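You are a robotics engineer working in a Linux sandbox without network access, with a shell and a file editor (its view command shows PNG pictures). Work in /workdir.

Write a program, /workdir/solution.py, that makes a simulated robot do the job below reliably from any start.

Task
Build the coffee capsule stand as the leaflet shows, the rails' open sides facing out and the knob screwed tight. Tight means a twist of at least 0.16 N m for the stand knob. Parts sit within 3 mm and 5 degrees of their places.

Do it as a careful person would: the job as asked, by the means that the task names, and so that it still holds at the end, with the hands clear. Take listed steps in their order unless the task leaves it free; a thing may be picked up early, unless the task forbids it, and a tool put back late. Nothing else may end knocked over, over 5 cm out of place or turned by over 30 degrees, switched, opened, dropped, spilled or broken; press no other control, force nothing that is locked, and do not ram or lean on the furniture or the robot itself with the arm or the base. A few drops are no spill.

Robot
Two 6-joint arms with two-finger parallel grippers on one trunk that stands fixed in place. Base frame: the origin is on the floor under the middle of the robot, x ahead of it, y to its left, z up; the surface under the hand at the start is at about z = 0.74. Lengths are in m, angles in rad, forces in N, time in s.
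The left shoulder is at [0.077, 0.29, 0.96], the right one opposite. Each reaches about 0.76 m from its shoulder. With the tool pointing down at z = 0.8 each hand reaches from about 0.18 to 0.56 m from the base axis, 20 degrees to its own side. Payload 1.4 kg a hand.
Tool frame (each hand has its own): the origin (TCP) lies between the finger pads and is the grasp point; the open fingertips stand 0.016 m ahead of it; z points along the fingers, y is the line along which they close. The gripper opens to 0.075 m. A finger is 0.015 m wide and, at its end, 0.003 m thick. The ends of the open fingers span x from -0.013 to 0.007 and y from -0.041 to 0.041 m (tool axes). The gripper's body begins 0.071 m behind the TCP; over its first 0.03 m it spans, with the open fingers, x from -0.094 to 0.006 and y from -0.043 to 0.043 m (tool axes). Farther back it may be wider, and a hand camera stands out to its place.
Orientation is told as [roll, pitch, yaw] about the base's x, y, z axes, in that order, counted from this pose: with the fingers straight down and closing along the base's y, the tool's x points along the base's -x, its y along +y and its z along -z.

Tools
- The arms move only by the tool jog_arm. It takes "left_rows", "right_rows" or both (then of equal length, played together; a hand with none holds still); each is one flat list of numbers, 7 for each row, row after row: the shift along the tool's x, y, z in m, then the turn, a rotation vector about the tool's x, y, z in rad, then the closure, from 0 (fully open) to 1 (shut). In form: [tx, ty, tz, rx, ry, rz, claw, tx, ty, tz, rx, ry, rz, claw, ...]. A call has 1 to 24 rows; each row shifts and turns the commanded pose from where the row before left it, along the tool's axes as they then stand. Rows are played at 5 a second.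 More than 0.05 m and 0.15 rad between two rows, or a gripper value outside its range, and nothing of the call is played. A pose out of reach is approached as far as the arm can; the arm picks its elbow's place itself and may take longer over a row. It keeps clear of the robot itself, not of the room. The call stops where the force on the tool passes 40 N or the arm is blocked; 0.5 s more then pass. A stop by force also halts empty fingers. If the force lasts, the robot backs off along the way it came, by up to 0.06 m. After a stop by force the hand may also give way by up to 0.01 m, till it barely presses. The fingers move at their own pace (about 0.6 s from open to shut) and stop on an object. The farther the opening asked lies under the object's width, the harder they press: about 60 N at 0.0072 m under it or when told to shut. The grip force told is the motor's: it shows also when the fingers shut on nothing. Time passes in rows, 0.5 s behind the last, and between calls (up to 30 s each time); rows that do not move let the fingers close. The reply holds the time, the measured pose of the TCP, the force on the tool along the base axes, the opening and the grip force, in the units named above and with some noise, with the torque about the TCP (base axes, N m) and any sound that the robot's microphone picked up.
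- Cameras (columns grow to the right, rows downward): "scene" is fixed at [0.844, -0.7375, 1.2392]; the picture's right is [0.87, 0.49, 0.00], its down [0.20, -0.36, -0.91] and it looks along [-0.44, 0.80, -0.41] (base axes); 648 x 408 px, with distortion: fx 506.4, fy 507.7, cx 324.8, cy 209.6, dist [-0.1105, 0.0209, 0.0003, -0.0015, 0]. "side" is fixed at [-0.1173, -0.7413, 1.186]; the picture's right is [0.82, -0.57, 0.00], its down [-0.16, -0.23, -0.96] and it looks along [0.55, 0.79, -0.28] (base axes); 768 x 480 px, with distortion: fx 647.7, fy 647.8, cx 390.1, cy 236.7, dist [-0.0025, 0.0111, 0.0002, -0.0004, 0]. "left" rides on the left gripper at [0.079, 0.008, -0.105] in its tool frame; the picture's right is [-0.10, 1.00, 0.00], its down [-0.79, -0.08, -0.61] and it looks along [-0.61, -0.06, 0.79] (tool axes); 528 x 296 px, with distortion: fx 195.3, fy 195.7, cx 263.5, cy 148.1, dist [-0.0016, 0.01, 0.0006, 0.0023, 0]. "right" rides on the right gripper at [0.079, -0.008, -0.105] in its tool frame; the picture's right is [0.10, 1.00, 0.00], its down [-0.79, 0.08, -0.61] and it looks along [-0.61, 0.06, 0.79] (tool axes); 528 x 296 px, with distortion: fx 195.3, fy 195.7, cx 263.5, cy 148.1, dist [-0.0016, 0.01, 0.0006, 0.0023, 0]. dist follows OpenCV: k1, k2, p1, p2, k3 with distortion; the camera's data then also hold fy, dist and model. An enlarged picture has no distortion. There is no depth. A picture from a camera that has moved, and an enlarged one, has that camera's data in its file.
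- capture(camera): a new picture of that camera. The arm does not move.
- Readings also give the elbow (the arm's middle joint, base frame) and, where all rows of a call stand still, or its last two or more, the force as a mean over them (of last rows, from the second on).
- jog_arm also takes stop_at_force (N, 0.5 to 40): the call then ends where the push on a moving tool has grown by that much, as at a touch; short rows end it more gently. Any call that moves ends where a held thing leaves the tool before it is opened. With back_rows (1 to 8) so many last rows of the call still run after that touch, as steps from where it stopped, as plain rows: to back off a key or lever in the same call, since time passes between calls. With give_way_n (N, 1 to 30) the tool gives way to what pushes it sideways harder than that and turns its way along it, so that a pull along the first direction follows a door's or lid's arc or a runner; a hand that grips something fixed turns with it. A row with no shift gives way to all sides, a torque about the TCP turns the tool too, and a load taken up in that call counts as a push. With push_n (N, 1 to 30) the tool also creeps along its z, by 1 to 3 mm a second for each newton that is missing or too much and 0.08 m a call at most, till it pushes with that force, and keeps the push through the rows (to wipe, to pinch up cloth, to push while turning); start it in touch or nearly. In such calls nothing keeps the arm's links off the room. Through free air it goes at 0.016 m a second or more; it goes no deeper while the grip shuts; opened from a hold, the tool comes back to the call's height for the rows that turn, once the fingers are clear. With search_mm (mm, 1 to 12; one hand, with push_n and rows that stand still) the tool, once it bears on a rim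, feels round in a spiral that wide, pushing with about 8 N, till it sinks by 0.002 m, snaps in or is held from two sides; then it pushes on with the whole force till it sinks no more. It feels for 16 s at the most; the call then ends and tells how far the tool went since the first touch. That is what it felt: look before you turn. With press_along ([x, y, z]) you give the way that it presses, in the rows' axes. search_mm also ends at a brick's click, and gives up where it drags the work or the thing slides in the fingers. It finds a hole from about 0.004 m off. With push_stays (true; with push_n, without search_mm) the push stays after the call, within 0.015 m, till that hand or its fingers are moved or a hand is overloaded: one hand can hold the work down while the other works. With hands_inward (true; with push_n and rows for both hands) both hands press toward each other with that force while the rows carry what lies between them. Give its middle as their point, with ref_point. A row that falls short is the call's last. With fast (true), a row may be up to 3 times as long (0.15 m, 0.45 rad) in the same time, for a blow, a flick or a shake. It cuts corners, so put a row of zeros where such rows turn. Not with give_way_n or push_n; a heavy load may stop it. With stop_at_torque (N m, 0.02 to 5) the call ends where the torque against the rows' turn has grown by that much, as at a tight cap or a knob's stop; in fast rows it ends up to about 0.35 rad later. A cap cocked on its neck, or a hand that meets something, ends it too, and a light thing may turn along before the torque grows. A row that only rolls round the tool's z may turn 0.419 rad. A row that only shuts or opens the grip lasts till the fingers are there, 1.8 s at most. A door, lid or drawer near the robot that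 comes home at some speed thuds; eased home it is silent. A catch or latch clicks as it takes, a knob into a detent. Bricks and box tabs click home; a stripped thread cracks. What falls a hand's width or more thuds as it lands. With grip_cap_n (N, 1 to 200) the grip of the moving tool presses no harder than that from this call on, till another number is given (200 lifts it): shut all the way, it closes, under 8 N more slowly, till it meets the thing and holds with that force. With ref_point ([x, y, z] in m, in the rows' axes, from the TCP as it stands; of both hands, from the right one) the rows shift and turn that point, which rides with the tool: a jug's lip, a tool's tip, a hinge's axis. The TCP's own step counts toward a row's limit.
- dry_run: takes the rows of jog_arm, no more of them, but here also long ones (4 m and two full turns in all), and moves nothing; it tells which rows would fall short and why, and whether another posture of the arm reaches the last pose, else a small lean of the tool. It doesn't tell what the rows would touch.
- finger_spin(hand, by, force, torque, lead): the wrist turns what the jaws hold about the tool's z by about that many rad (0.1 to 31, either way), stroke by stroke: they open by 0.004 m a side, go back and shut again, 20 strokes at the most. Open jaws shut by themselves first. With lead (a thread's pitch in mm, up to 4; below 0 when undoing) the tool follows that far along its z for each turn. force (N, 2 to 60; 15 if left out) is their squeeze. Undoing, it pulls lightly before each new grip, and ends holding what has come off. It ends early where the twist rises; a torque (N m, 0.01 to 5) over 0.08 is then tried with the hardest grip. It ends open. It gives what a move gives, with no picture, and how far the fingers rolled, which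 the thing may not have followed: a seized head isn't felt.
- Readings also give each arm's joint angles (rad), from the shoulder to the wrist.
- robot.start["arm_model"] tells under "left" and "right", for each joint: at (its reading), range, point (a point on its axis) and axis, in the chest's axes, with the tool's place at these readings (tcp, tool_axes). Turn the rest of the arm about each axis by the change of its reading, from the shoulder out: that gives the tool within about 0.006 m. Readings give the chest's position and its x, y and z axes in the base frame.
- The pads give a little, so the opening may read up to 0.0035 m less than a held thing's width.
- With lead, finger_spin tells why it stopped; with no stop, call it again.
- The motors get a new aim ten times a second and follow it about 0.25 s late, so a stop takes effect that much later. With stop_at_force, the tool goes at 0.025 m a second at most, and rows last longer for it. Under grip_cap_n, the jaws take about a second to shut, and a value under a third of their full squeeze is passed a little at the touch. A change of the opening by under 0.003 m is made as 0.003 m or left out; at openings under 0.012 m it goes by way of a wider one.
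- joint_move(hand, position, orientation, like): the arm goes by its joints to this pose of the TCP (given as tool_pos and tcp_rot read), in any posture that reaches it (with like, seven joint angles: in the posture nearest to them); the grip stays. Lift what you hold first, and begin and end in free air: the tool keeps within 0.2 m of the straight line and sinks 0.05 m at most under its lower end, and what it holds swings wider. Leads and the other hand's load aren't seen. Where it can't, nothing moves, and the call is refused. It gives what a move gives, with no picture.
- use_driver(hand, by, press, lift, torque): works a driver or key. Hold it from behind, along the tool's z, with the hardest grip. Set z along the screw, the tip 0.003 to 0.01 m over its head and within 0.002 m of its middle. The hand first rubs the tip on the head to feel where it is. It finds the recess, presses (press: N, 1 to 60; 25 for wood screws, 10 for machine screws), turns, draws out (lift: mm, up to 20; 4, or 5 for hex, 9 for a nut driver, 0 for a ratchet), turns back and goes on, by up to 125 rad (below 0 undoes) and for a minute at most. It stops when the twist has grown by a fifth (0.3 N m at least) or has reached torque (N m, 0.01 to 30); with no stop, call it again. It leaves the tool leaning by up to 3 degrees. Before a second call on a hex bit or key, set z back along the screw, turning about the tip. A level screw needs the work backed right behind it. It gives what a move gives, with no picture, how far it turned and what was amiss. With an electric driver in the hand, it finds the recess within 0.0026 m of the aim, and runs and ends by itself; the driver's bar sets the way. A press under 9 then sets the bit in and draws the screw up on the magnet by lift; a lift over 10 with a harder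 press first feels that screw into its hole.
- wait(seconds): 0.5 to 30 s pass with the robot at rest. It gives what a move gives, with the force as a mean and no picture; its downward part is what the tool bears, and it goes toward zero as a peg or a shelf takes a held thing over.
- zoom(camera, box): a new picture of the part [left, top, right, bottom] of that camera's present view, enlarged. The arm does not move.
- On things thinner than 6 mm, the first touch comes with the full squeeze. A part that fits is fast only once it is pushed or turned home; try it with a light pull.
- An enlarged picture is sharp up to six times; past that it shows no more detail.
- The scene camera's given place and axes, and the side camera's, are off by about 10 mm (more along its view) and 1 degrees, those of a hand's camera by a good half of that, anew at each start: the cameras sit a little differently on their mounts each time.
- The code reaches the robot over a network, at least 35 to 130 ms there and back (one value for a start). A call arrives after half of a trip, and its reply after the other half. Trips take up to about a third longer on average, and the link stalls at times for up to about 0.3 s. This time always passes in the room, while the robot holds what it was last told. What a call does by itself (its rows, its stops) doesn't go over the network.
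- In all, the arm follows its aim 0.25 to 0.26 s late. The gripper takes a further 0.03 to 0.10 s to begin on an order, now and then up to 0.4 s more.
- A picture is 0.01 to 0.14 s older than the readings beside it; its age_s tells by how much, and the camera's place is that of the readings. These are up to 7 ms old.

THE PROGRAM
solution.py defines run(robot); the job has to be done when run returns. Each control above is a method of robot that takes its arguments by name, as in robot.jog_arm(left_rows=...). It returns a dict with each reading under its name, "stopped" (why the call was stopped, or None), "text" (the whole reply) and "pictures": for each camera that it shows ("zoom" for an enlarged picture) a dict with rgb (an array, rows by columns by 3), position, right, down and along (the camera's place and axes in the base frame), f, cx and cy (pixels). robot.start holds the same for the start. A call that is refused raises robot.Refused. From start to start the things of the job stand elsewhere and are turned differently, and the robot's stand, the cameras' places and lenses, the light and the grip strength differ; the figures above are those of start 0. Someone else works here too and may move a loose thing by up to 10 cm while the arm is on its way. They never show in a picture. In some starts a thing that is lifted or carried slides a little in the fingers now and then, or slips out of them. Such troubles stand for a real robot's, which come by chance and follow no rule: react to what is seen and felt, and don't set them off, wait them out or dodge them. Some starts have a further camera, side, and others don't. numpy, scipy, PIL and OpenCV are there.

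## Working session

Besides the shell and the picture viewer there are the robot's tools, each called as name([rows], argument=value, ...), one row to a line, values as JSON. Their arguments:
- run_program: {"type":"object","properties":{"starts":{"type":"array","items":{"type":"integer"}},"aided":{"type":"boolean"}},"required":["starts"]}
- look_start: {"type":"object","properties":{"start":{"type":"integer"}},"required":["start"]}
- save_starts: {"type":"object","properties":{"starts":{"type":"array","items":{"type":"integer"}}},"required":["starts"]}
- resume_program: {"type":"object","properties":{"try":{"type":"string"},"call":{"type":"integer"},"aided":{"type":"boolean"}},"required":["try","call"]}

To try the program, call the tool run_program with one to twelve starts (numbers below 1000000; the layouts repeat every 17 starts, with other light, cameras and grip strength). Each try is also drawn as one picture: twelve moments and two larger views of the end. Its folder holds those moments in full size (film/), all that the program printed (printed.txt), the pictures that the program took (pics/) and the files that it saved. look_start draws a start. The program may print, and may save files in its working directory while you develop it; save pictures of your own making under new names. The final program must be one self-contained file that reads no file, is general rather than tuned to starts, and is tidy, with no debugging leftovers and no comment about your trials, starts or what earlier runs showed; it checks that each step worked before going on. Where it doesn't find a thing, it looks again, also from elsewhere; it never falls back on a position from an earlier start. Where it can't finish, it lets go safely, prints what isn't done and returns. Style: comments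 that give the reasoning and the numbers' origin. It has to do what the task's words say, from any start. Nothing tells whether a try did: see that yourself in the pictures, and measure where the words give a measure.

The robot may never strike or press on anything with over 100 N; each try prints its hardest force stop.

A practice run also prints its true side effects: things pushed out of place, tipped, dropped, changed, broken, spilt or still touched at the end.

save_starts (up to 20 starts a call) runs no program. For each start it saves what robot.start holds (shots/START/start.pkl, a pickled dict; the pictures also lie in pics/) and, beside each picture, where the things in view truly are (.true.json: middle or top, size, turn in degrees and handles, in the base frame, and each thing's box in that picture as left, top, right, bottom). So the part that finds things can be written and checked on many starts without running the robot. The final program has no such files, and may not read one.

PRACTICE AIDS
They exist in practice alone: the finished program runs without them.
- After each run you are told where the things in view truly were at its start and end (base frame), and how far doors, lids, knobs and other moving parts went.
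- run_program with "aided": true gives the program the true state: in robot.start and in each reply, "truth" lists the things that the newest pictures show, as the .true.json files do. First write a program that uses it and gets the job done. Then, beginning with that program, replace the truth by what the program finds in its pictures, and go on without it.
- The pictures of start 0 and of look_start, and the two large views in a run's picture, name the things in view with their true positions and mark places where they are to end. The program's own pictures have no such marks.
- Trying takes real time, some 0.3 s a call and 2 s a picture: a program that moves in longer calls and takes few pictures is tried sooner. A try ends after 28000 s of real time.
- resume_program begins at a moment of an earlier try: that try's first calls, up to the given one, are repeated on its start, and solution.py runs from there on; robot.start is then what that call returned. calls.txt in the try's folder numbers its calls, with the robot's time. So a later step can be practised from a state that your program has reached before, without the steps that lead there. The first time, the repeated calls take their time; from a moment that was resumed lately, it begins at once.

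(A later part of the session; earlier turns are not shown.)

```bash
cd /workdir/dev; cat e_bench.py f_find.py
```

```text
# ---------------------------------------------------------------------------
# The bench: where everything is, and ways between it all
# ---------------------------------------------------------------------------

TABLE_Z = 0.74                  # from the task
BOARD_Z = TABLE_Z + 12 * MM
ROD_TOP = 186.3 * MM            # over the board, as are the seats
RING_SEAT, BLACK_SEAT, CREAM_SEAT = 16 * MM, 25 * MM, 150.8 * MM
KNOB_START, KNOB_SEAT = 183.5 * MM, 177.1 * MM     # where its thread catches, and where it ends
PLATE = 10.8 * MM               # a disc's thickness
RAIL_HALF = 57.5 * MM           # from a rail's middle to its shoulders
TAB = 10.1 * MM                 # the length of a rail's tab
SLOT_RADIUS = 40 * MM


def spread(across, height, tilt, yaw):
    """Standard deviations of a pose, from mm and degrees."""
    return np.array([across * MM, across * MM, height * MM, tilt * DEG, tilt * DEG, yaw * DEG])


def room_shape():
    """From the rod: the board, the table, both walls and the space that the leaflet may take."""
    s = Shape()
    s.block(oblong(-190, 130, -350, 350), -50, 0)
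    s.block(oblong(-240, 600, -700, 700), -80, -12)
    s.block(oblong(-600, 600, 580, 900), -80, 900)
    s.block(oblong(-600, 600, -900, -560), -80, 900)
    s.solid([(x, y, z) for x, z in ((185, -12), (350, 260), (600, 260), (600, -12)) for y in (-400, 400)])
    return s


def trunk_shape():
    """In the base frame: the beam that carries the arms."""
    s = Shape()
    s.block(oblong(-200, 180, -430, 430), 700, 885)
    return s


def turned(tilt, step, period=360):
    """Attitudes that are tipped by tilt about the part's y, one for each step of yaw (degrees)."""
    return [rot([0, 0, yaw * DEG]) @ rot([0, tilt * DEG, 0]) for yaw in np.arange(0, period, step)]


# Colours as ranges of warmth (red over blue) and of brightness: logarithms, the mat's taken as 0.
ORANGE, BRASS = ((0.7, -9), (9, 9)), ((0.4, -9), (9, 9))
DARK, LIGHT, STEEL = ((-9, -9), (0.4, -0.15)), ((-9, -0.15), (0.4, 9)), ((-9, -9), (0.4, 9))


class Part(Body):
    """A part of the kit; its pose is None while it is lost.

    rests are the attitudes that it can lie in. The fingers take it at grip (mm, in its own
    frame), where it is width mm wide.
    """

    def __init__(self, name, shape, colour, rests, width=None, grip=(0, 0, 0)):
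        super().__init__(name, shape)
        self.colour, self.rests, self.width, self.grip = colour, rests, width, np.array(grip) * MM
        self.bottom = shape.cloud[:, 2].min() * UP
        self.last_pose = self.seat = None

    def resting(self, place, R):
        """The pose in attitude R that is over place, with the lowest point at its height."""
        return frame(place - (self.shape.cloud @ R[2]).min() * UP, R)

    @property
    def outline(self):
        return apply(self.pose, self.shape.cloud)

    def lose(self):
        if self.known:
            self.last_pose = self.pose
        self.local = self.parent = self.seat = None


class Bench:
    def __init__(self, robot):
        self.left, self.right = self.arms = Arm(robot, "left"), Arm(robot, "right")
        self.busy = self.right      # the arm that moved last
        # The board's origin is the spot where the foot comes set down on it.
        self.board = Body("board", mat_shape())
        self.holders = [Body("holder", holder_shape(), frame([x, y, 0]), self.board)
                        for y in (-0.17, -0.27) for x in (-0.08, 0.02)]
        self.room = [Body("room", room_shape(), frame(), self.board), Body("trunk", trunk_shape(), frame())]
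        flat = [np.eye(3)]
        self.foot = Part("foot", foot_shape(), STEEL, flat)
        self.ring = Part("bearing", ring_shape(), BRASS,
                         flat + turned(20, 45) + turned(40, 30) + turned(90, 20, 180), 32, (0, 0, 7))
        self.knob = Part("knob", knob_shape(), DARK, flat + turned(90, 20) + turned(180, 360), 28, (0, 0, 12))
        self.black, self.cream = [Part(name, disc_shape(), colour, turned(0, 7.5, 90), 30, (0, 0, 21))
                                  for name, colour in (("black disc", DARK), ("cream disc", LIGHT))]
        self.rails = [Part("rail", rail_shape(), ORANGE, turned(0, 15) + turned(90, 5, 180) + turned(-90, 5, 180),
                           52, (-2, 0, 36)) for _ in self.holders]
        for rail, holder in zip(self.rails, self.holders):
            rail.parent, rail.local = self.board, raised(holder.local, 12 * MM + RAIL_HALF)
        self.parts = [self.foot, self.ring, self.black, *self.rails, self.cream, self.knob]

    def other(self, arm):
        return self.right if arm is self.left else self.left

    def things(self):
        return self.holders + [p for p in self.parts if p.known]

    def scene(self, arm):
        """All that can hide something from this arm's camera."""
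        return [arm.hand, self.other(arm).hand, self.other(arm).wrist] + self.things()

    # -- looking --

    def find_mount(self, arm):
        """The camera sits some millimetres off its told place; its own fingers show by how much."""
        fingers = Body("fingers", hand_shape(round(arm.opening)), frame(), arm.hand)
        box = [(x, y, z) for x, z in ((0.015, 0.02), (-0.02, -0.025)) for y in (-0.052, 0.052)]
        view = arm.picture(apply(arm.pose, box))
        traces = fit([view], [fingers], [], {arm.camera: (arm.told_mount, spread(5, 5, 0.1, 0.1))},
                     (40, 30, 20, 15, 10, 8, 5, 3, 2, 2))
        return share_met(traces)

    def measure(self, arm, views, parts):
        """Fits the hand to the board in the first view, then all with the parts ({part: spread})."""
        step, doubt = arm.error.at(arm.read)
        arm.hand.local = nudged(arm.read, step)
        hand, loose = {arm.hand: (arm.pose, doubt)}, {p: (p.local, s) for p, s in parts.items()}
        marks, scene = [self.board, *self.holders], self.scene(arm)
        fit(views[:1], marks, scene, hand, (8, 5, 3, 2))
        for part in filter(parts.__contains__, self.parts):
            # To the camera, a part is as uncertain as all that lies between the two.
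            doubts = [s for p, s in parts.items() if part.rides_on(p)]
            if part is not arm.load:
                doubts.append(spread(1.2, 1.2, 0.2, 0.2))
            seek(views, part, scene, norm(np.transpose(doubts)))
        moved = [b for b in self.things() if any(b.rides_on(p) for p in parts)]
        return fit(views, marks + moved, scene, hand | loose, (4, 3, 2, 2))

    def look(self, arm):
        self.learn(arm, self.measure(arm, [arm.picture()], {}))

    def learn(self, arm, traces):
        """Only a sighting of fixed things tells anything about the arm."""
        if sum(t.hits().sum() for t in traces if t.body in (self.board, self.foot, *self.holders)) > 20:
            arm.error.learn(arm.read, arm.pose)

    # -- moving about --

    def clearance(self, arm, T, ignore=(), gap=None):
        """The least distance from the hand at T, and from what it holds, to anything else."""
        hand = arm.hand.shape if gap is None else hand_shape(gap)
        cloud = [hand.cloud, arm.wrist.shape.cloud]
        if arm.load is not None and arm.load not in ignore:
            cloud.append(apply(arm.load.local, arm.load.shape.cloud))
        cloud, least = apply(T, np.vstack(cloud)), 0.05
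        for body in self.room + self.things() + [self.other(arm).hand, self.other(arm).wrist]:
            if body is not arm.load and body not in ignore:
                pose = body.pose
                near = cloud[norm(cloud - pose[:3, 3]) < body.shape.radius + 0.05]
                if len(near):
                    least = min(least, body.shape.distance(apply(inv(pose), near)).min())
        return least

    def route(self, arm, goal):
        """Waypoints to goal that are in reach and keep 15 mm off things, less near both ends."""
        start = arm.pose
        ends = [(T[:3, 3], self.clearance(arm, T) - 1.5 * MM) for T in (start, goal)]
        least_slack = min(0.008, arm.slack(start) - 0.002, arm.slack(goal) - 0.002)

        def allowed(T):
            margin = min([0.015] + [room + 0.2 * max(0, norm(T[:3, 3] - p) - 0.04) for p, room in ends])
            return arm.slack(T) > least_slack and self.clearance(arm, T) > margin

        def backed_off(T, rise, back, lean):
            heading = heading_of(T)
            return nudged(T, np.r_[rise * UP - back * level(arm.toward(T[:3, 3])),
                                   -lean * level(heading + np.pi / 2)])

        # The shortest way through a small set of poses over and behind both ends; a leg is
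        # checked only when the search comes to use it.
        nodes = [start, goal, self.parking(arm)]
        between = nudged(start, offset(start, goal) / 2)
        anchors = start, between, goal, frame(start[:3, 3], goal[:3, :3]), frame(goal[:3, 3], start[:3, :3])
        for T, rise, back, lean in itertools.product(anchors, (0, 0.04, 0.09, 0.15, 0.22),
                                                     (-0.06, 0, 0.06, 0.14), (0, 0.3)):
            if rise or back:
                nodes.append(backed_off(T, rise, back, lean))
        places = np.array([T[:3, 3] for T in nodes])
        to_goal = norm(places - places[1])
        queue, done = [(0.0, 0.0, [0])], set()
        while queue:
            _, length, way = heapq.heappop(queue)
            i = way[-1]
            if i in done:
                continue
            if i > 1 and not allowed(nodes[i]):
                done.add(i)
            elif i == 0 or all(allowed(T) for T in steps(nodes[way[-2]], nodes[i], 0.012, 0.08)):
                if i == 1:
                    return [nodes[k] for k in way[1:]]
                done.add(i)
                for k in set(range(len(nodes))) - done:
                    longer = length + norm(places[k] - places[i]) + 0.02
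                    heapq.heappush(queue, (longer + to_goal[k], longer, way + [k]))
        raise Trouble(f"no clear way for the {arm.side} arm")

    def travel(self, arm, goal):
        self.park(self.other(arm))
        self.busy = arm
        arm.move(*self.route(arm, goal))

    def parking(self, arm):
        """Out of the other arm's way, and off the wall on its own side."""
        y = np.clip(self.board.place[1] + arm.sign * 0.4, -0.42, 0.42)
        return frame([0.3, y, 1.0], attitude(0, 15 * DEG))

    def park(self, arm):
        if norm(offset(arm.pose, self.parking(arm))[:3]) > 0.02:
            arm.move(*self.route(arm, self.parking(arm)))


# ---------------------------------------------------------------------------
# Finding the board and the parts
# ---------------------------------------------------------------------------

def grid(xs, ys, z=0.0):
    return np.array([(x, y, z) for x in xs for y in ys])


CELL = 0.06         # within such a square a part looks about the same everywhere
WITHIN_CELL = grid(*[np.arange(-CELL / 2, CELL / 2, 2.5 * MM)] * 2)
CELLS = grid(np.arange(-0.22, 0.15, CELL), np.arange(-0.48, 0.49, CELL))    # the table about the board
UPRIGHT_BONUS = 0.06    # a tipped pose has to fit this much better than an upright one


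class Finder(Bench):
    def mat_rim(self, arm, view):
        """Pixels on the outline of the mat's green."""
        logs = np.log(cv2.GaussianBlur(view.rgb.astype(np.float32), (0, 0), 1) + 4)
        red, green, blue = np.moveaxis(logs, 2, 0)
        # Ratios of the colours hardly change with the light. The greener half of what lies
        # amid the expected board is taken as the mat's own colour in this camera.
        hue = np.dstack([green - red, green - blue, 0.12 * green])
        points = self.board.place + grid(np.linspace(-0.13, 0.07, 12), np.linspace(-0.2, 0.2, 20))
        pixels = view.project(points)
        pixels = pixels[view.inside(pixels) & ~view.hidden(points, [arm.hand])]
        pixels = pixels[np.argsort(sample(hue, pixels)[:, 0])[len(pixels) // 2:]]
        arm.mat_colour = np.median(sample(view.rgb, pixels), axis=0)
        mat = np.uint8(norm(hue - np.median(sample(hue, pixels), axis=0)) < 0.11)
        mat = cv2.morphologyEx(mat, cv2.MORPH_OPEN, np.ones((3, 3)))
        # Things on the mat bite into its outline; its own edges lie on the convex hull.
        rim = [np.zeros((0, 2))]
        for contour in cv2.findContours(mat, cv2.RETR_EXTERNAL, cv2.CHAIN_APPROX_NONE)[0]:
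            if cv2.contourArea(contour) > 400:
                sides, pixels = ConvexHull(contour[:, 0]).equations, contour[::3, 0]
                rim.append(pixels[(pixels @ sides[:, :2].T + sides[:, 2]).max(1) > -2])
        rim = np.vstack(rim)
        return rim[view.inside(rim, 8) & (sample(view.uncovered([arm.hand]), rim) > 0)]

    def first_fix(self, arm, view, doubt):
        """Places the hand against the board, which may be off by doubt (m). Tells if it worked."""
        rays, read = view.rays(self.mat_rim(arm, view)), arm.read
        limits = np.array([doubt, doubt, 0.01, 0.1, 0.1, 0.1])

        def misses(step, scale):
            camera = nudged(read, step) @ arm.camera.local
            ways = rays @ camera[:3, :3].T
            on_board = camera[:3, 3] + ways * (BOARD_Z - camera[2, 3]) / np.minimum(ways[:, 2:], -0.05)
            beyond = ((on_board - self.board.place)[:, [0, 0, 1, 1]] - np.multiply(MAT, MM)) * [-1, 1, -1, 1]
            miss = (beyond.max(1) + 2 * MM) / scale     # the rim's pixels lie just inside the mat
            return np.r_[miss / np.hypot(1, miss), step / limits]

        fixes = []
        for start in doubt * grid((-0.4, 0, 0.4), (-0.7, 0, 0.7)):
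            step = np.r_[start, 0, 0, 0]
            for scale in (0.04, 0.015, 0.005):
                result = least_squares(misses, step, args=(scale,), x_scale=[0.01] * 3 + [0.05] * 3)
                step = result.x
            fixes.append(result)
        arm.hand.local = nudged(read, min(fixes, key=lambda r: r.cost).x)
        traces = fit([view], [self.board, *self.holders, *self.rails], self.scene(arm),
                     {arm.hand: (read, limits)}, (6, 4, 3, 3, 2, 2))
        return share_met(traces, self.board) > 0.6 and share_met(traces) > 0.6

    def find_board(self):
        """From over the table's near edge each camera takes in the whole board.

        The left arm's readings settle where the board is; all else is measured against the board.
        """
        self.board.local = frame([0.46, 0, BOARD_Z])     # amid the arms' reach, till it is seen
        for arm in self.arms:
            arm.move(frame([0.28, arm.sign * 0.26, 1.01], attitude(0, 5 * DEG)))
        for arm, doubt in zip(self.arms, (0.12, 0.02)):
            for x, y in ((0.26, 0.1), (0.23, 0.04), (0.3, 0.15), (0.27, 0.22), (0.33, 0.05)):
                arm.move(frame([x, arm.sign * y, 1.0], FINGERS_DOWN))
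                self.find_mount(arm)
                if self.first_fix(arm, arm.picture(), doubt):
                    break
            else:
                raise Trouble(f"the {arm.side} camera does not find the work board")
            if arm is self.left:
                back = frame(arm.read[:3, 3] - arm.hand.place)
                back[2, 3] = 0
                self.board.local, arm.hand.local = back @ self.board.local, back @ arm.pose
            arm.error.learn(arm.read, arm.pose)
            # Two more sightings with the wrist turned tell the joints' errors apart.
            for x, y, heading, lean in ((0.3, 0.17, 20, 10), (0.34, 0.28, 45, 20)):
                arm.move(frame([x, arm.sign * y, 1.0], attitude(-arm.sign * heading * DEG, lean * DEG)))
                self.look(arm)

    def ground(self, places):
        x, y, _ = (places - self.board.place).T / MM
        return np.where((MAT[0] - 6 < x) & (x < MAT[1] + 6) & (abs(y) < MAT[3] + 6), BOARD_Z, TABLE_Z)

    def tinted(self, arm, view, part, points):
        """Which of the points show the part's colour."""
        logs = np.log((sample(view.rgb, view.project(points)) + 8.0) / (arm.mat_colour + 8))
        colours, (low, high) = np.c_[logs[:, 0] - logs[:, 2], logs[:, 1]], part.colour
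        return ((colours > low) & (colours < high)).all(1) & view.inside(view.project(points))

    def plausible(self, arm, view, part, pose):
        """What shows of a part at that pose has its colour, and no like part is known to be there."""
        points = apply(pose, part.shape.cloud[::3])
        points += 0.15 * (points.mean(0) - points)
        points = points[~view.hidden(points, [b for b in self.scene(arm) if b is not part])]
        twins = [p for p in self.things() if p is not part and p.name == part.name]
        return (self.tinted(arm, view, part, points).sum() > 0.5 * len(points)
                and all(norm(p.place - pose[:3, 3]) > 0.02 for p in twins))

    def hunches(self, arm, view, part, lift):
        """The likeliest spots for the part, the best first, each as a list of poses."""
        maps = view.edge_maps([arm.hand, self.other(arm).hand, self.other(arm).wrist],
                              [Trace(view, b, self.scene(arm), 2) for b in (self.board, *self.things())])
        scored = []
        for middle in self.board.place + CELLS + lift * UP:
            if self.tinted(arm, view, part, middle + WITHIN_CELL).sum() < 10:
                continue
            shifts = np.zeros((len(WITHIN_CELL), 4, 4))
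            shifts[:, :3, 3] = WITHIN_CELL + np.outer(self.ground(middle + WITHIN_CELL) - BOARD_Z, UP)
            for R in part.rests:
                ghost = Body(part.name, part.shape, part.resting(middle, R))
                poses = ghost.pose + shifts
                support = Trace(view, ghost, [ghost], 3).support(maps, poses) + UPRIGHT_BONUS * (R[2, 2] > 0.99)
                scored.append((support.max(), poses[support.argmax()]))
        spots = []
        for support, pose in sorted(scored, key=lambda s: -s[0])[:200]:
            if support > 0.25 and self.plausible(arm, view, part, pose):
                same = [s for s in spots if norm(s[0][:2, 3] - pose[:2, 3]) < 0.025]
                same[0].append(pose) if same else spots.append([pose])
        return spots

    def confirm(self, arm, part, poses):
        """Tries the poses on an enlarged picture and keeps the best, if its edges are well met."""
        view, best, most = arm.picture(apply(poses[0], part.shape.cloud)), None, 0.8
        scene = [part, *self.scene(arm)]
        for pose in poses:
            part.put(pose)
            level_rest = tilt_of(pose) < 5 * DEG
            doubt = spread(4, 2, 1.5 if level_rest else 8, 8)
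            for _ in range(2):
                seek([view], part, scene, doubt)
                traces = fit([view], [part], scene, {part: (pose, doubt)}, (5, 3, 2, 2))
            merit = share_met(traces) + UPRIGHT_BONUS * level_rest
            self.note(view, part, traces, merit)
            if (merit > most and len(traces[0].points) > 0.55 * len(Trace(view, part, [part]).points)
                    and traces[0].variety() > 0.08 and self.plausible(arm, view, part, part.pose)):
                best, most = part.pose, merit
        part.local = best
        if part.known:
            # Distance is what a picture tells worst: what nearly touches the ground lies on it.
            sight_line, hover = part.place - arm.camera.place, (part.outline[:, 2] - self.ground(part.outline)).min()
            if abs(hover) < 5 * MM:
                part.put(frame(-hover * sight_line / sight_line[2]) @ best)
        return part.known

    ROUNDS = 99
    def note(self, *a): pass

    def viewpoints(self, points):
        """(arm, pose, how well it shows each point) for poses high over the board."""
        for arm, x, y, turn, lean in itertools.product(self.arms, (0.25, 0.33, 0.41), np.arange(-0.3, 0.31, 0.1),
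                                                       (-50, 0, 50), (3, 15)):
            place = np.array([x, np.clip(self.board.place[1] + y, -0.4, 0.4), 0.99])
            T = frame(place, attitude(arm.toward(place) + turn * DEG, lean * DEG))
            if arm.sign * y > -0.15 and arm.slack(T) > 0.012:
                view = View(arm.lens, Body("camera", None, T @ arm.camera.local))
                scene = [Body("hand", arm.hand.shape, T, skin=8 * MM), *self.things()]
                seen = view.inside(view.project(points), 25) & ~view.hidden(points, scene)
                yield arm, T, seen * np.minimum(1, 0.4 / norm(points - view.camera.place)) ** 3

    def search(self, part, arm, expected=(), height=0.0):
        """Looks from one place after another, each time for most of what is not yet seen."""
        points = self.board.place + CELLS + 0.015 * UP
        unseen = np.where(self.ground(points) == BOARD_Z, 1.0, 0.2)
        if part.last_pose is not None:
            unseen += 10 * np.exp(-(norm(points[:, :2] - part.last_pose[:2, 3]) / 0.1) ** 2)
        options = None
        # Later rounds allow for a part that has come to lie on a disc or on the foot.
        for lift in ([height] * 5 + [12 * MM, 36 * MM, height] * 3)[:self.ROUNDS]:
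            view = arm.picture()
            if any(self.confirm(arm, part, [T]) for T in expected if view.inside(view.project(T[:3, 3]), 10)):
                return
            if any(self.confirm(arm, part, poses[:6]) for poses in self.hunches(arm, view, part, lift)[:4]):
                return
            options = options or list(self.viewpoints(points))
            arm, T, seen = options.pop(np.argmax([seen @ unseen for _, _, seen in options]))
            unseen *= 1 - 0.85 * seen
            arm.grip(WIDE_OPEN)
            self.travel(arm, T)
            self.look(arm)
        raise Hopeless(f"the {part.name} is nowhere to be seen")
```

```bash
cd /workdir/dev; cat a_geom.py b_shapes.py d_arm.py
```

```text
import contextlib
import functools
import heapq
import itertools

import cv2
import numpy as np
from numpy.linalg import inv
from scipy.optimize import least_squares
from scipy.spatial import ConvexHull
from scipy.spatial.transform import Rotation

MM = 0.001
DEG = np.pi / 180
UP = np.array([0.0, 0.0, 1.0])


# ---------------------------------------------------------------------------
# Rigid motions
# ---------------------------------------------------------------------------

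def rot(vector):
    return cv2.Rodrigues(np.asarray(vector, float))[0]


def rotvec(R):
    return Rotation.from_matrix(R).as_rotvec()


def frame(place=(0, 0, 0), R=np.eye(3)):
    T = np.eye(4)
    T[:3, :3], T[:3, 3] = R, place
    return T


def upright(place, yaw=0.0):
    return frame(place, rot([0, 0, yaw]))


def apply(T, points):
    return np.asarray(points, float) @ T[:3, :3].T + T[:3, 3]


def nudged(T, step):
    """T shifted by step[:3] and turned about its own origin by step[3:], in outer axes."""
    return frame(T[:3, 3] + step[:3], rot(step[3:]) @ T[:3, :3])


def offset(A, B):
    """The step that nudges A to B."""
    return np.r_[B[:3, 3] - A[:3, 3], rotvec(B[:3, :3] @ A[:3, :3].T)]


def raised(T, height):
    return frame(height * UP) @ T


def norm(v):
    return np.linalg.norm(v, axis=-1)


def unit(v):
    return v / np.maximum(norm(v), 1e-12)[..., None]


def wrap(angle, period=2 * np.pi):
    return (angle + period / 2) % period - period / 2


def bearing_of(v):
    return np.arctan2(v[1], v[0])


def level(angle):
    return np.array([np.cos(angle), np.sin(angle), 0.0])


def tilt_of(T):
    return np.arccos(np.clip(T[2, 2], -1, 1))


# ---------------------------------------------------------------------------
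# Shapes: what the parts look like, in mm, measured in enlarged pictures
# ---------------------------------------------------------------------------

class Shape:
    """Edges that show in a picture, and convex solids that hide what is behind them."""

    def __init__(self, spacing=0.7, channels=(1, 1, 1)):
        self.spacing, self.channels = spacing * MM, np.array(channels, np.float32)
        self.points, self.tangents = np.zeros((0, 3)), np.zeros((0, 3))
        self.labels = np.zeros(0, int)
        self.barrels, self.crests, self.solids = [], [], []

    def _edge(self, points, tangents):
        self.labels = np.r_[self.labels, np.full(len(points), self.labels.max(initial=-1) + 1)]
        self.points = np.vstack([self.points, points])
        self.tangents = np.vstack([self.tangents, np.broadcast_to(tangents, points.shape)])

    def line(self, *corners):
        for a, b in itertools.pairwise(np.array(corners, float) * MM):
            n = max(2, int(norm(b - a) / self.spacing))
            self._edge(a + np.outer((np.arange(n) + 1) / (n + 1), b - a), unit(b - a))

    def loop(self, outline, z):
        self.line(*[(x, y, z) for x, y in [*outline, outline[0]]])

    def circle(self, radius, z):
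        a = np.linspace(0, 2 * np.pi, int(2 * np.pi * radius * MM / self.spacing), endpoint=False)
        self._edge(np.c_[radius * np.cos(a), radius * np.sin(a), z + 0 * a] * MM,
                   np.c_[-np.sin(a), np.cos(a), 0 * a])

    def barrel(self, radius, z0, z1):
        """A round flank: its outline depends on where it is seen from."""
        self.barrels.append((radius * MM, np.arange((z0 + 0.5) * MM, z1 * MM, self.spacing)))

    def crest(self, radius, z):
        """A blunt rim: only its far side shows, against the background."""
        self.crests.append((radius * MM, z * MM))

    def solid(self, corners):
        corners = np.array(corners, float) * MM
        planes = np.unique(ConvexHull(corners).equations.round(7), axis=0)
        self.solids.append((planes, corners))

    def block(self, outline, z0, z1):
        self.solid([(x, y, z) for x, y in outline for z in (z0, z1)])

    def prism(self, outline, z0, z1):
        self.block(outline, z0, z1)
        self.loop(outline, z0)
        self.loop(outline, z1)
        for x, y in outline:
            self.line((x, y, z0), (x, y, z1))

    def edges_from(self, eye):
        points, tangents, labels = [self.points], [self.tangents], [self.labels]
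        for (radius, z), side in itertools.product(self.barrels, (-1, 1)):
            if norm(eye[:2]) > 1.2 * radius:
                a = bearing_of(eye) + side * np.arccos(radius / norm(eye[:2]))
                points.append(radius * level(a) + np.outer(z, UP))
                tangents.append(np.tile(UP, (len(z), 1)))
                labels.append(np.full(len(z), 500 + len(labels)))
        for radius, z in self.crests:
            a = bearing_of(-eye) + np.arange(-1, 1, self.spacing / radius)
            points.append(np.c_[radius * np.cos(a), radius * np.sin(a), z + 0 * a])
            tangents.append(np.c_[-np.sin(a), np.cos(a), 0 * a])
            labels.append(np.full(len(a), 500 + len(labels)))
        return np.vstack(points), np.vstack(tangents), np.concatenate(labels)

    def hides(self, eye, points, skin):
        """Which sight lines pass through a solid that is grown by skin."""
        hidden = np.zeros(len(points), bool)
        rays = points - eye
        aims = unit(rays)
        for planes, corners in self.solids:
            middle = corners.mean(0)
            near = norm(np.cross(aims, middle - eye)) < norm(corners - middle).max() + abs(skin)
            near &= ~hidden
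            if near.any():
                height = planes[:, :3] @ eye + planes[:, 3] - skin
                rate = rays[near] @ planes[:, :3].T + 1e-13
                t = -height / rate
                enters = np.where(rate < 0, t, 0).max(1)
                leaves = np.where(rate > 0, t, 1).min(1)
                hidden[near] = np.maximum(enters, 0) < np.minimum(leaves, 1)
        return hidden

    def distance(self, points):
        """A lower bound of the distance to the solids; below 0 inside."""
        return np.min([(points @ p[:, :3].T + p[:, 3]).max(-1) for p, _ in self.solids], axis=0)

    def cloud(self):
        """Points about 9 mm apart all over the solids, so that the 10 mm rod can't slip through."""
        cloud = []
        for _, corners in self.solids:
            for a, b, c in corners[ConvexHull(corners).simplices]:
                n = int(norm(np.array([a - b, b - c, c - a])).max() / 0.007) + 1
                i, j = np.tril_indices(n + 1)
                cloud.append(a + np.outer((i - j) / n, b - a) + np.outer(j / n, c - a))
        cloud = np.vstack([corners for _, corners in self.solids] + cloud)
        return cloud[np.unique((cloud / 0.009).round(), axis=0, return_index=True)[1]]

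    def radius(self):
        return max(norm(corners).max() for _, corners in self.solids)


def oblong(x0, x1, y0, y1):
    return [(x0, y0), (x1, y0), (x1, y1), (x0, y1)]


def polygon(radius, sides=20):
    a = (np.arange(sides) + 0.5) * 2 * np.pi / sides
    return list(zip(radius * np.cos(a), radius * np.sin(a)))


MAT = (-186, 126, -346, 346)        # the green mat's edges, from the rod


def mat_shape():
    # In red alone the wooden rim looks like the table, so that one sharp edge is left.
    s = Shape(2, channels=(1.7, 0, 0))
    s.loop(oblong(*MAT), 0)
    return s


def foot_shape():
    s = Shape()
    for radius, z in ((60, 2), (60, 12), (5, 16), (5, 176.2), (2, 186.3)):
        s.circle(radius, z)
    s.barrel(5, 16, 176)
    s.block(polygon(60, 32), 0, 12)
    s.block(polygon(5, 12), 12, 176.2)
    s.block(polygon(3, 8), 176, 185.3)
    return s


def holder_shape():
    s = Shape(1)
    s.prism(oblong(-13.9, 13.9, -29.9, 29.9), 0, 11.8)
    return s


def rail_shape():
    """Origin: midway between the tabs. The open side faces -x."""
    s = Shape()
    half = 57.5
    section = [(3.9, 25.9), (-7.4, 25.9), (-7.4, 19.6), (-4.5, 19.6), (-4.5, 23), (0, 23)]
    section += [(x, -y) for x, y in reversed(section)]
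    wide, narrow = oblong(-4, 4, -14, 14), oblong(-2.25, 2.25, -12.25, 12.25)
    s.block(oblong(0, 3.9, -25.9, 25.9), -half, half)
    for side in (-1, 1):
        s.block(oblong(-7.4, 3.9, 19.6 * side, 25.9 * side), -half, half)
        for x, y in section[:3]:
            s.line((x, y * side, -half), (x, y * side, half))
        s.loop(section, half * side)
        s.prism(wide, half * side, 64.6 * side)
        s.loop(narrow, 67.6 * side)
        s.solid([(*c, 64.6 * side) for c in wide] + [(*c, 67.6 * side) for c in narrow])
    return s


def disc_shape():
    """Origin: the middle of the underside. The slots lie across +-x and +-y."""
    s = Shape()
    s.prism(polygon(62 / np.cos(np.pi / 8), 8), 0, 10.8)
    for k in range(4):
        turn = rot([0, 0, k * np.pi / 2])[:2, :2]
        s.loop([turn @ c for c in oblong(35.5, 44.5, -14.5, 14.5)], 10.8)
    for radius, z in ((15, 10.8), (15, 24.9), (5.4, 24.9)):
        s.circle(radius, z)
    s.barrel(15, 10.8, 24.9)
    s.block(polygon(15), 10, 24.9)
    return s


def ring_shape():
    s = Shape(0.4)
    for radius, z in ((16, 0), (16, 3.1), (16, 5.9), (16, 9), (5.4, 9)):
        s.circle(radius, z)
    s.block(polygon(16), 0, 9)
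    return s


def knob_shape():
    s = Shape(0.4)
    s.circle(14, 0)
    s.circle(14, 17.9)
    s.barrel(14.2, 0, 17.9)
    s.crest(9, 21.95)
    s.solid([(*c, z) for r, z in ((14, 0), (14, 17.9), (9, 21.95)) for c in polygon(r)])
    return s


@functools.cache
def hand_shape(opening):
    """In the tool's frame. The outline of the fingers serves to find the camera's mount."""
    s = Shape(0.5)
    for side in (-1, 1):
        def at(x, thickness, z):
            return x, side * (opening / 2 + thickness), z
        s.line(at(6.5, 2.55, 15), at(6.5, 7.45, -11.8), at(6.5, 15, -30))
        s.line(at(-6.85, 0.1, 15), at(-22.8, 0.3, -4), at(-39.6, 1.6, -24))
        s.line(at(5.5, 0.1, 16), at(-5, 0.1, 16))
        s.line(at(6, 0.2, 15.8), at(6, 1.7, 15.8))
        sections = [(-6, 2.4, 16), (-30, 7.5, -12), (-70, 26, -50), (-94, 28, -58)]
        for pair in itertools.pairwise(sections):
            s.solid([at(x, t, z) for back, thickness, z in pair for x in (back, 6.5) for t in (0, thickness)])
    s.block(oblong(-95, 7, -opening / 2 - 30, opening / 2 + 30), -71, -52)
    s.block(oblong(-95, 7, -45, 45), -102, -57)
    return s


def wrist_shape():
    """In the tool's frame: the wrist, the camera's bar and the camera."""
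    s = Shape()
    s.block([(x - 44, y) for x, y in polygon(34, 8)], -200, -100)
    s.block(oblong(-125, -60, -32, 32), -200, -135)
    s.block(oblong(-20, 85, -12, 12), -128, -110)
    s.block(oblong(70, 108, -23, 23), -135, -96)
    return s


# ---------------------------------------------------------------------------
# One arm: its reach, the error of its readings, and its motions
# ---------------------------------------------------------------------------

class Trouble(Exception):
    """A step did not work out."""


class Hopeless(Exception):
    """Trying again would not help."""


FINGERS_DOWN = np.diag([-1.0, 1.0, -1.0])
WIDE_OPEN = 75                      # mm
PAD = np.array([0, 0, 11 * MM])     # where the fingers bear: 5 mm short of their ends


def attitude(heading, lean):
    """Jaws level, the fingers leaning from straight down toward heading."""
    return rot([0, 0, heading]) @ rot([0, -lean, 0]) @ FINGERS_DOWN


def heading_of(T):
    return bearing_of(T[:3, 1]) - np.pi / 2


def lean_of(T):
    return np.arctan2(T[:3, 2] @ level(heading_of(T)), -T[2, 2])


def steps(A, B, shift, turn):
    """Poses on the straight way from A (left out) to B, at most shift and turn apart."""
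    d = offset(A, B)
    n = int(max(norm(d[:3]) / shift, norm(d[3:]) / turn)) + 1
    return [nudged(A, d * i / n) for i in range(1, n + 1)]


def camera_pose(picture):
    u, _, vt = np.linalg.svd(np.array([picture["right"], picture["down"], picture["along"]]).T)
    return frame(picture["position"], u @ vt)


class Linkage:
    """The arm in closed form: a turret, three parallel hinges, a side hinge and a roll."""

    STIFFNESS = np.array([80, 80, 80, 10, 10, 10])      # N m a rad, from the sag under a known load

    def __init__(self, model, chest):
        used = [0, 1, 3, 4, 5, 6]       # the model's third joint is a dummy
        point, axis = np.array(model["point"])[used] + chest, np.array(model["axis"])[used]
        at, self.ranges = np.array(model["at"])[used], np.array(model["range"])[used]
        wrist = point[4] + axis[4] * ((point[5] - point[4]) @ axis[4])
        tool = frame(np.add(model["tcp"], chest), np.array(model["tool_axes"]).T)
        self.wrist = apply(inv(tool), wrist)
        self.base = np.r_[point[0, :2], point[1, 2]]
        self.stand_off = norm(point[1] - self.base)
        self.upper, self.fore, self.palm = norm(np.array([point[2], point[3], wrist]) - point[1:4])
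        self.zero = 0
        self.zero = at - self.solve(tool)[0]
        # The side hinge's and the roll's ranges are even about their middles: no sign is needed.
        self.zero[[0, 4, 5]] = 0, self.ranges[4].mean(), 0

    def solve(self, T):
        """Joint angles, the length (m) that the arm has to spare, and the joints' points and axes."""
        wrist, x, z = apply(T, self.wrist), T[:3, 0], T[:3, 2]
        turret = bearing_of(wrist - self.base)
        out, across = level(turret), level(turret + np.pi / 2)
        palm = np.arctan2(z @ out, z[2]) % (2 * np.pi)
        side_axis = np.cos(palm) * out - np.sin(palm) * UP
        shoulder = self.base + self.stand_off * out
        hinge = wrist - self.palm * (np.sin(palm) * out + np.cos(palm) * UP)
        ahead, above = (hinge - shoulder) @ out, hinge[2] - shoulder[2]
        span, a, b = np.hypot(ahead, above), self.upper, self.fore
        bend = np.arccos(np.clip((span ** 2 - a * a - b * b) / (2 * a * b), -1, 1))
        upper = np.arctan2(ahead, above) - np.arctan2(b * np.sin(bend), a + b * np.cos(bend))
        elbow = shoulder + a * (np.sin(upper) * out + np.cos(upper) * UP)
        angles = np.array([turret, upper, bend, palm - upper - bend, np.arcsin(z @ across),
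                           np.arctan2(-side_axis @ T[:3, 1], side_axis @ x)]) + self.zero
        return (angles, a + b - span, np.array([self.base, shoulder, elbow, hinge, wrist, wrist]),
                np.array([UP, across, across, across, side_axis, z]))

    def slack(self, T):
        """How far (m) the pose is inside the arm's reach; a joint's spare turn counts at 0.2 m."""
        angles, spare, _, _ = self.solve(T)
        turn = min((angles - self.ranges[:, 0]).min(), (self.ranges[:, 1] - angles).min())
        return min(spare, 0.2 * turn)

    def pressing(self, T, push, twist=0.0):
        """The aim for which fingers that are held at T push straight down (N) and twist (N m).

        An aim straight under T would not do: the soft wrist would push as hard outward as down.
        """
        _, _, points, axes = self.solve(T)
        torques = (axes * (np.cross(apply(T, PAD) - points, -push * UP) + twist * UP)).sum(1)
        for point, turn in zip(points[::-1], (axes * (torques / self.STIFFNESS)[:, None])[::-1]):
            T = frame(point, rot(turn)) @ frame(-point) @ T
        return T


class ReadingError:
    """Where the tool truly is, given where it is read: a Gaussian process over sightings.

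    The error is mostly that of joints whose zero is off, the wrist's by the most. Smooth
    terms in posture and in time take up the rest (sag, play).
    """

    JOINTS = np.array([0.7, 0.8, 1.0, 2.5, 2.0, 2.5]) * DEG
    TOOL = np.array([1.5 * MM, 1 * MM, 3 * MM] + [0.6 * DEG] * 3)
    BASE = np.array([8 * MM] * 3 + [0.2 * DEG] * 3)
    REST = np.array([0.7 * MM] * 3 + [0.2 * DEG] * 3)

    def __init__(self, linkage):
        self.linkage = linkage
        self.features, self.angles, self.errors = np.zeros((0, 18)), np.zeros((0, 6)), np.zeros(0)
        self.inverse = np.zeros((0, 0))
        # The place is true to some millimetres amid the work, however the joints are off.
        self.usual = 0
        self.usual = np.diag([1, 1, 1, 0, 0, 0]) @ self._joint_effects(
            frame([0.38, linkage.base[1] / 3, 0.9], FINGERS_DOWN))[1]

    def _joint_effects(self, T):
        angles, _, points, axes = self.linkage.solve(T)
        return angles, np.vstack([np.cross(axes, T[:3, 3] - points).T, axes.T]) - self.usual

    def _describe(self, T):
        angles, effects = self._joint_effects(T)
        return angles, np.c_[effects * self.JOINTS, np.kron(np.eye(2), T[:3, :3]) * self.TOOL,
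                             np.diag(self.BASE)]

    def _kernel(self, angles, features, index):
        apart = norm(angles[:, None] - self.angles)
        since = np.abs(index[:, None] - np.arange(len(self.angles)))
        likeness = np.exp(-(apart / 0.6) ** 2) + 0.4 * np.exp(-apart / 0.3 - since / 3)
        return features @ self.features.T + np.kron(likeness, np.diag(self.REST ** 2))

    def learn(self, read, true):
        angles, features = self._describe(read)
        self.angles = np.vstack([self.angles, angles])[-60:]
        self.features = np.vstack([self.features, features])[-360:]
        self.errors = np.r_[self.errors, offset(read, true)][-360:]
        n = len(self.angles)
        noise = np.diag(np.tile((0.3 * self.REST) ** 2, n))
        self.inverse = np.linalg.inv(self._kernel(self.angles, self.features, np.arange(n)) + noise)

    def at(self, read):
        """The step from the read pose to the true one, and its standard deviations."""
        angles, features = self._describe(read)
        k = self._kernel(angles[None], features, np.array([len(self.angles) - 1]))
        gain = k @ self.inverse
        variance = (features ** 2).sum(1) + 1.8 * self.REST ** 2 - (gain * k).sum(1)
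        return gain @ self.errors, np.sqrt(variance)


class Arm:
    """All poses that an Arm takes and gives are true ones, unless they are called read or aim."""

    def __init__(self, robot, side):
        self.robot, self.side, self.reply = robot, side, robot.start
        self.sign = 1 if side == "left" else -1
        self.linkage = Linkage(robot.start["arm_model"][side], np.array(robot.start["chest position"]))
        self.error = ReadingError(self.linkage)
        self.aim, self.gap, self.load = self.read, WIDE_OPEN, None
        self.lens = robot.start["pictures"][side]
        self.hand = Body(side + " hand", hand_shape(WIDE_OPEN), self.read, skin=1 * MM)
        self.wrist = Body(side + " wrist", wrist_shape(), frame(), self.hand)
        self.told_mount = inv(self.read) @ camera_pose(self.lens)
        self.camera = Body(side + " camera", None, self.told_mount, self.hand)
        self.mat_colour = None

    def value(self, name):
        return np.array(self.reply[f"{self.side}_{name}"])

    @property
    def read(self):
        turn = Rotation.from_euler("xyz", self.value("tcp_rot")).as_matrix()
        return frame(self.value("tool_pos"), turn @ FINGERS_DOWN)

    @property
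    def pose(self):
        return self.hand.local

    @property
    def opening(self):
        return float(self.value("grip_width")) / MM

    @property
    def holding(self):
        """The opening reads up to 3.5 mm under the width of what is held."""
        return self.load is not None and -4.5 < self.opening - self.load.width < 2.5

    @property
    def lead(self):
        """From the tool to its aim. Each mm beyond the friction's 3 presses with about 0.3 N."""
        return offset(self.read, self.aim)

    def toward(self, place):
        return bearing_of(place - self.linkage.base)

    def reading_for(self, T):
        read = nudged(T, -self.error.at(T)[0])
        return nudged(T, -self.error.at(read)[0])

    def slack(self, T):
        return self.linkage.slack(nudged(T, -self.error.at(T)[0]))

    def play(self, aims, **options):
        for first in range(0, len(aims), 24):
            way, rows = [self.aim, *aims[first:first + 24]], []
            for step in (inv(A) @ B for A, B in itertools.pairwise(way)):
                rows += [*step[:3, 3], *rotvec(step[:3, :3]), 1 - self.gap / WIDE_OPEN]
            try:
                self.reply = self.robot.jog_arm(**{self.side + "_rows": [float(v) for v in rows]}, **options)
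            except self.robot.Refused as refusal:
                raise Trouble(f"the {self.side} arm refused: {refusal}") from refusal
            self.aim = self.read if self.reply["stopped"] else way[-1]
            self.hand.local = nudged(self.read, self.error.at(self.read)[0])
            self.hand.shape = hand_shape(round(self.opening))
            if self.reply["stopped"]:
                raise Trouble(f"the {self.side} arm stopped: {self.reply['stopped']}")

    def move(self, *poses, speed=0.18, rest=1, **options):
        """Straight through the poses, at speed (m/s); rest is the number of still rows at the end."""
        aims, last = [], nudged(self.aim, self.error.at(self.aim)[0])
        for pose in poses:
            aims += [self.reading_for(T) for T in steps(last, pose, speed / 5, 0.135)]
            last = pose
        self.play(aims + aims[-1:] * rest, **options)

    def shift(self, step, rest=0):
        """Nudges the aim, which keeps whatever lead it has over the joints' friction."""
        aims = steps(self.aim, nudged(self.aim, np.r_[step, 0, 0, 0][:6]), 0.01, 0.06)
        self.play(aims + aims[-1:] * rest)

    def settle(self, T, point=(0, 0, 0), across=0.7 * MM, height=1.5 * MM):
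        """Friction leaves the tool short of its aim: add what is missing till it is at T.

        The joints stick and slip by about 1 mm, so the limits, which hold for the given
        point of the tool, are eased try by try.
        """
        for ease in np.linspace(1, 2, 12):
            miss, off = offset(self.pose, T), apply(T, point) - apply(self.pose, point)
            if max(norm(off[:2]) / across, abs(off[2]) / height, norm(miss[3:]) / (0.8 * DEG)) < ease:
                return
            self.shift(0.8 * miss)

    def wriggle(self, aim, radius):
        """Draws a star about an aim at which the load just touches, while the push grows to 2 N."""
        star = [nudged(aim, np.r_[radius * np.sin(k * np.pi / 3) * level(k * np.pi / 17),
                                  0, 0, 4 * radius * np.sin(k * np.pi / 8)]) for k in range(1, 49)]
        self.play([self.linkage.pressing(T, push) for T, push in zip(star, np.linspace(0, 2, 48))])

    def relax(self):
        """Takes back the aim's lead, so that the hand neither presses nor springs off."""
        self.shift(offset(self.aim, self.read))

    def grip(self, gap, force=200):
        """Sets the opening (mm); shut on a thing, the fingers press with force (N) at most."""
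        if gap != self.gap or gap == 0:
            self.gap = gap
            self.play([self.aim] * 2, grip_cap_n=force)

    def picture(self, points=None):
        """The whole view, or one enlarged about the points as far as it stays sharp (6 times)."""
        size = np.array(self.lens["rgb"].shape[1::-1], float)
        middle, part = size / 2, 1.0
        if points is not None:
            c = apply(inv(self.camera.pose), points)
            pixels = [self.lens["cx"], self.lens["cy"]] + self.lens["f"] * c[:, :2] / np.maximum(c[:, 2:], 0.01)
            low, high = np.clip(pixels.min(0) - 7, 0, size), np.clip(pixels.max(0) + 7, 0, size)
            part = np.clip(((high - low) / size).max(), 1 / 6, 1)
            middle = np.clip((low + high) / 2, part * size / 2, size - part * size / 2)
        box = np.clip([middle - part * size / 2, middle + part * size / 2], 0, size)
        reply = self.robot.zoom(camera=self.side, box=[float(v) for v in box.ravel()])
        return View(reply["pictures"]["zoom"], self.camera)
```

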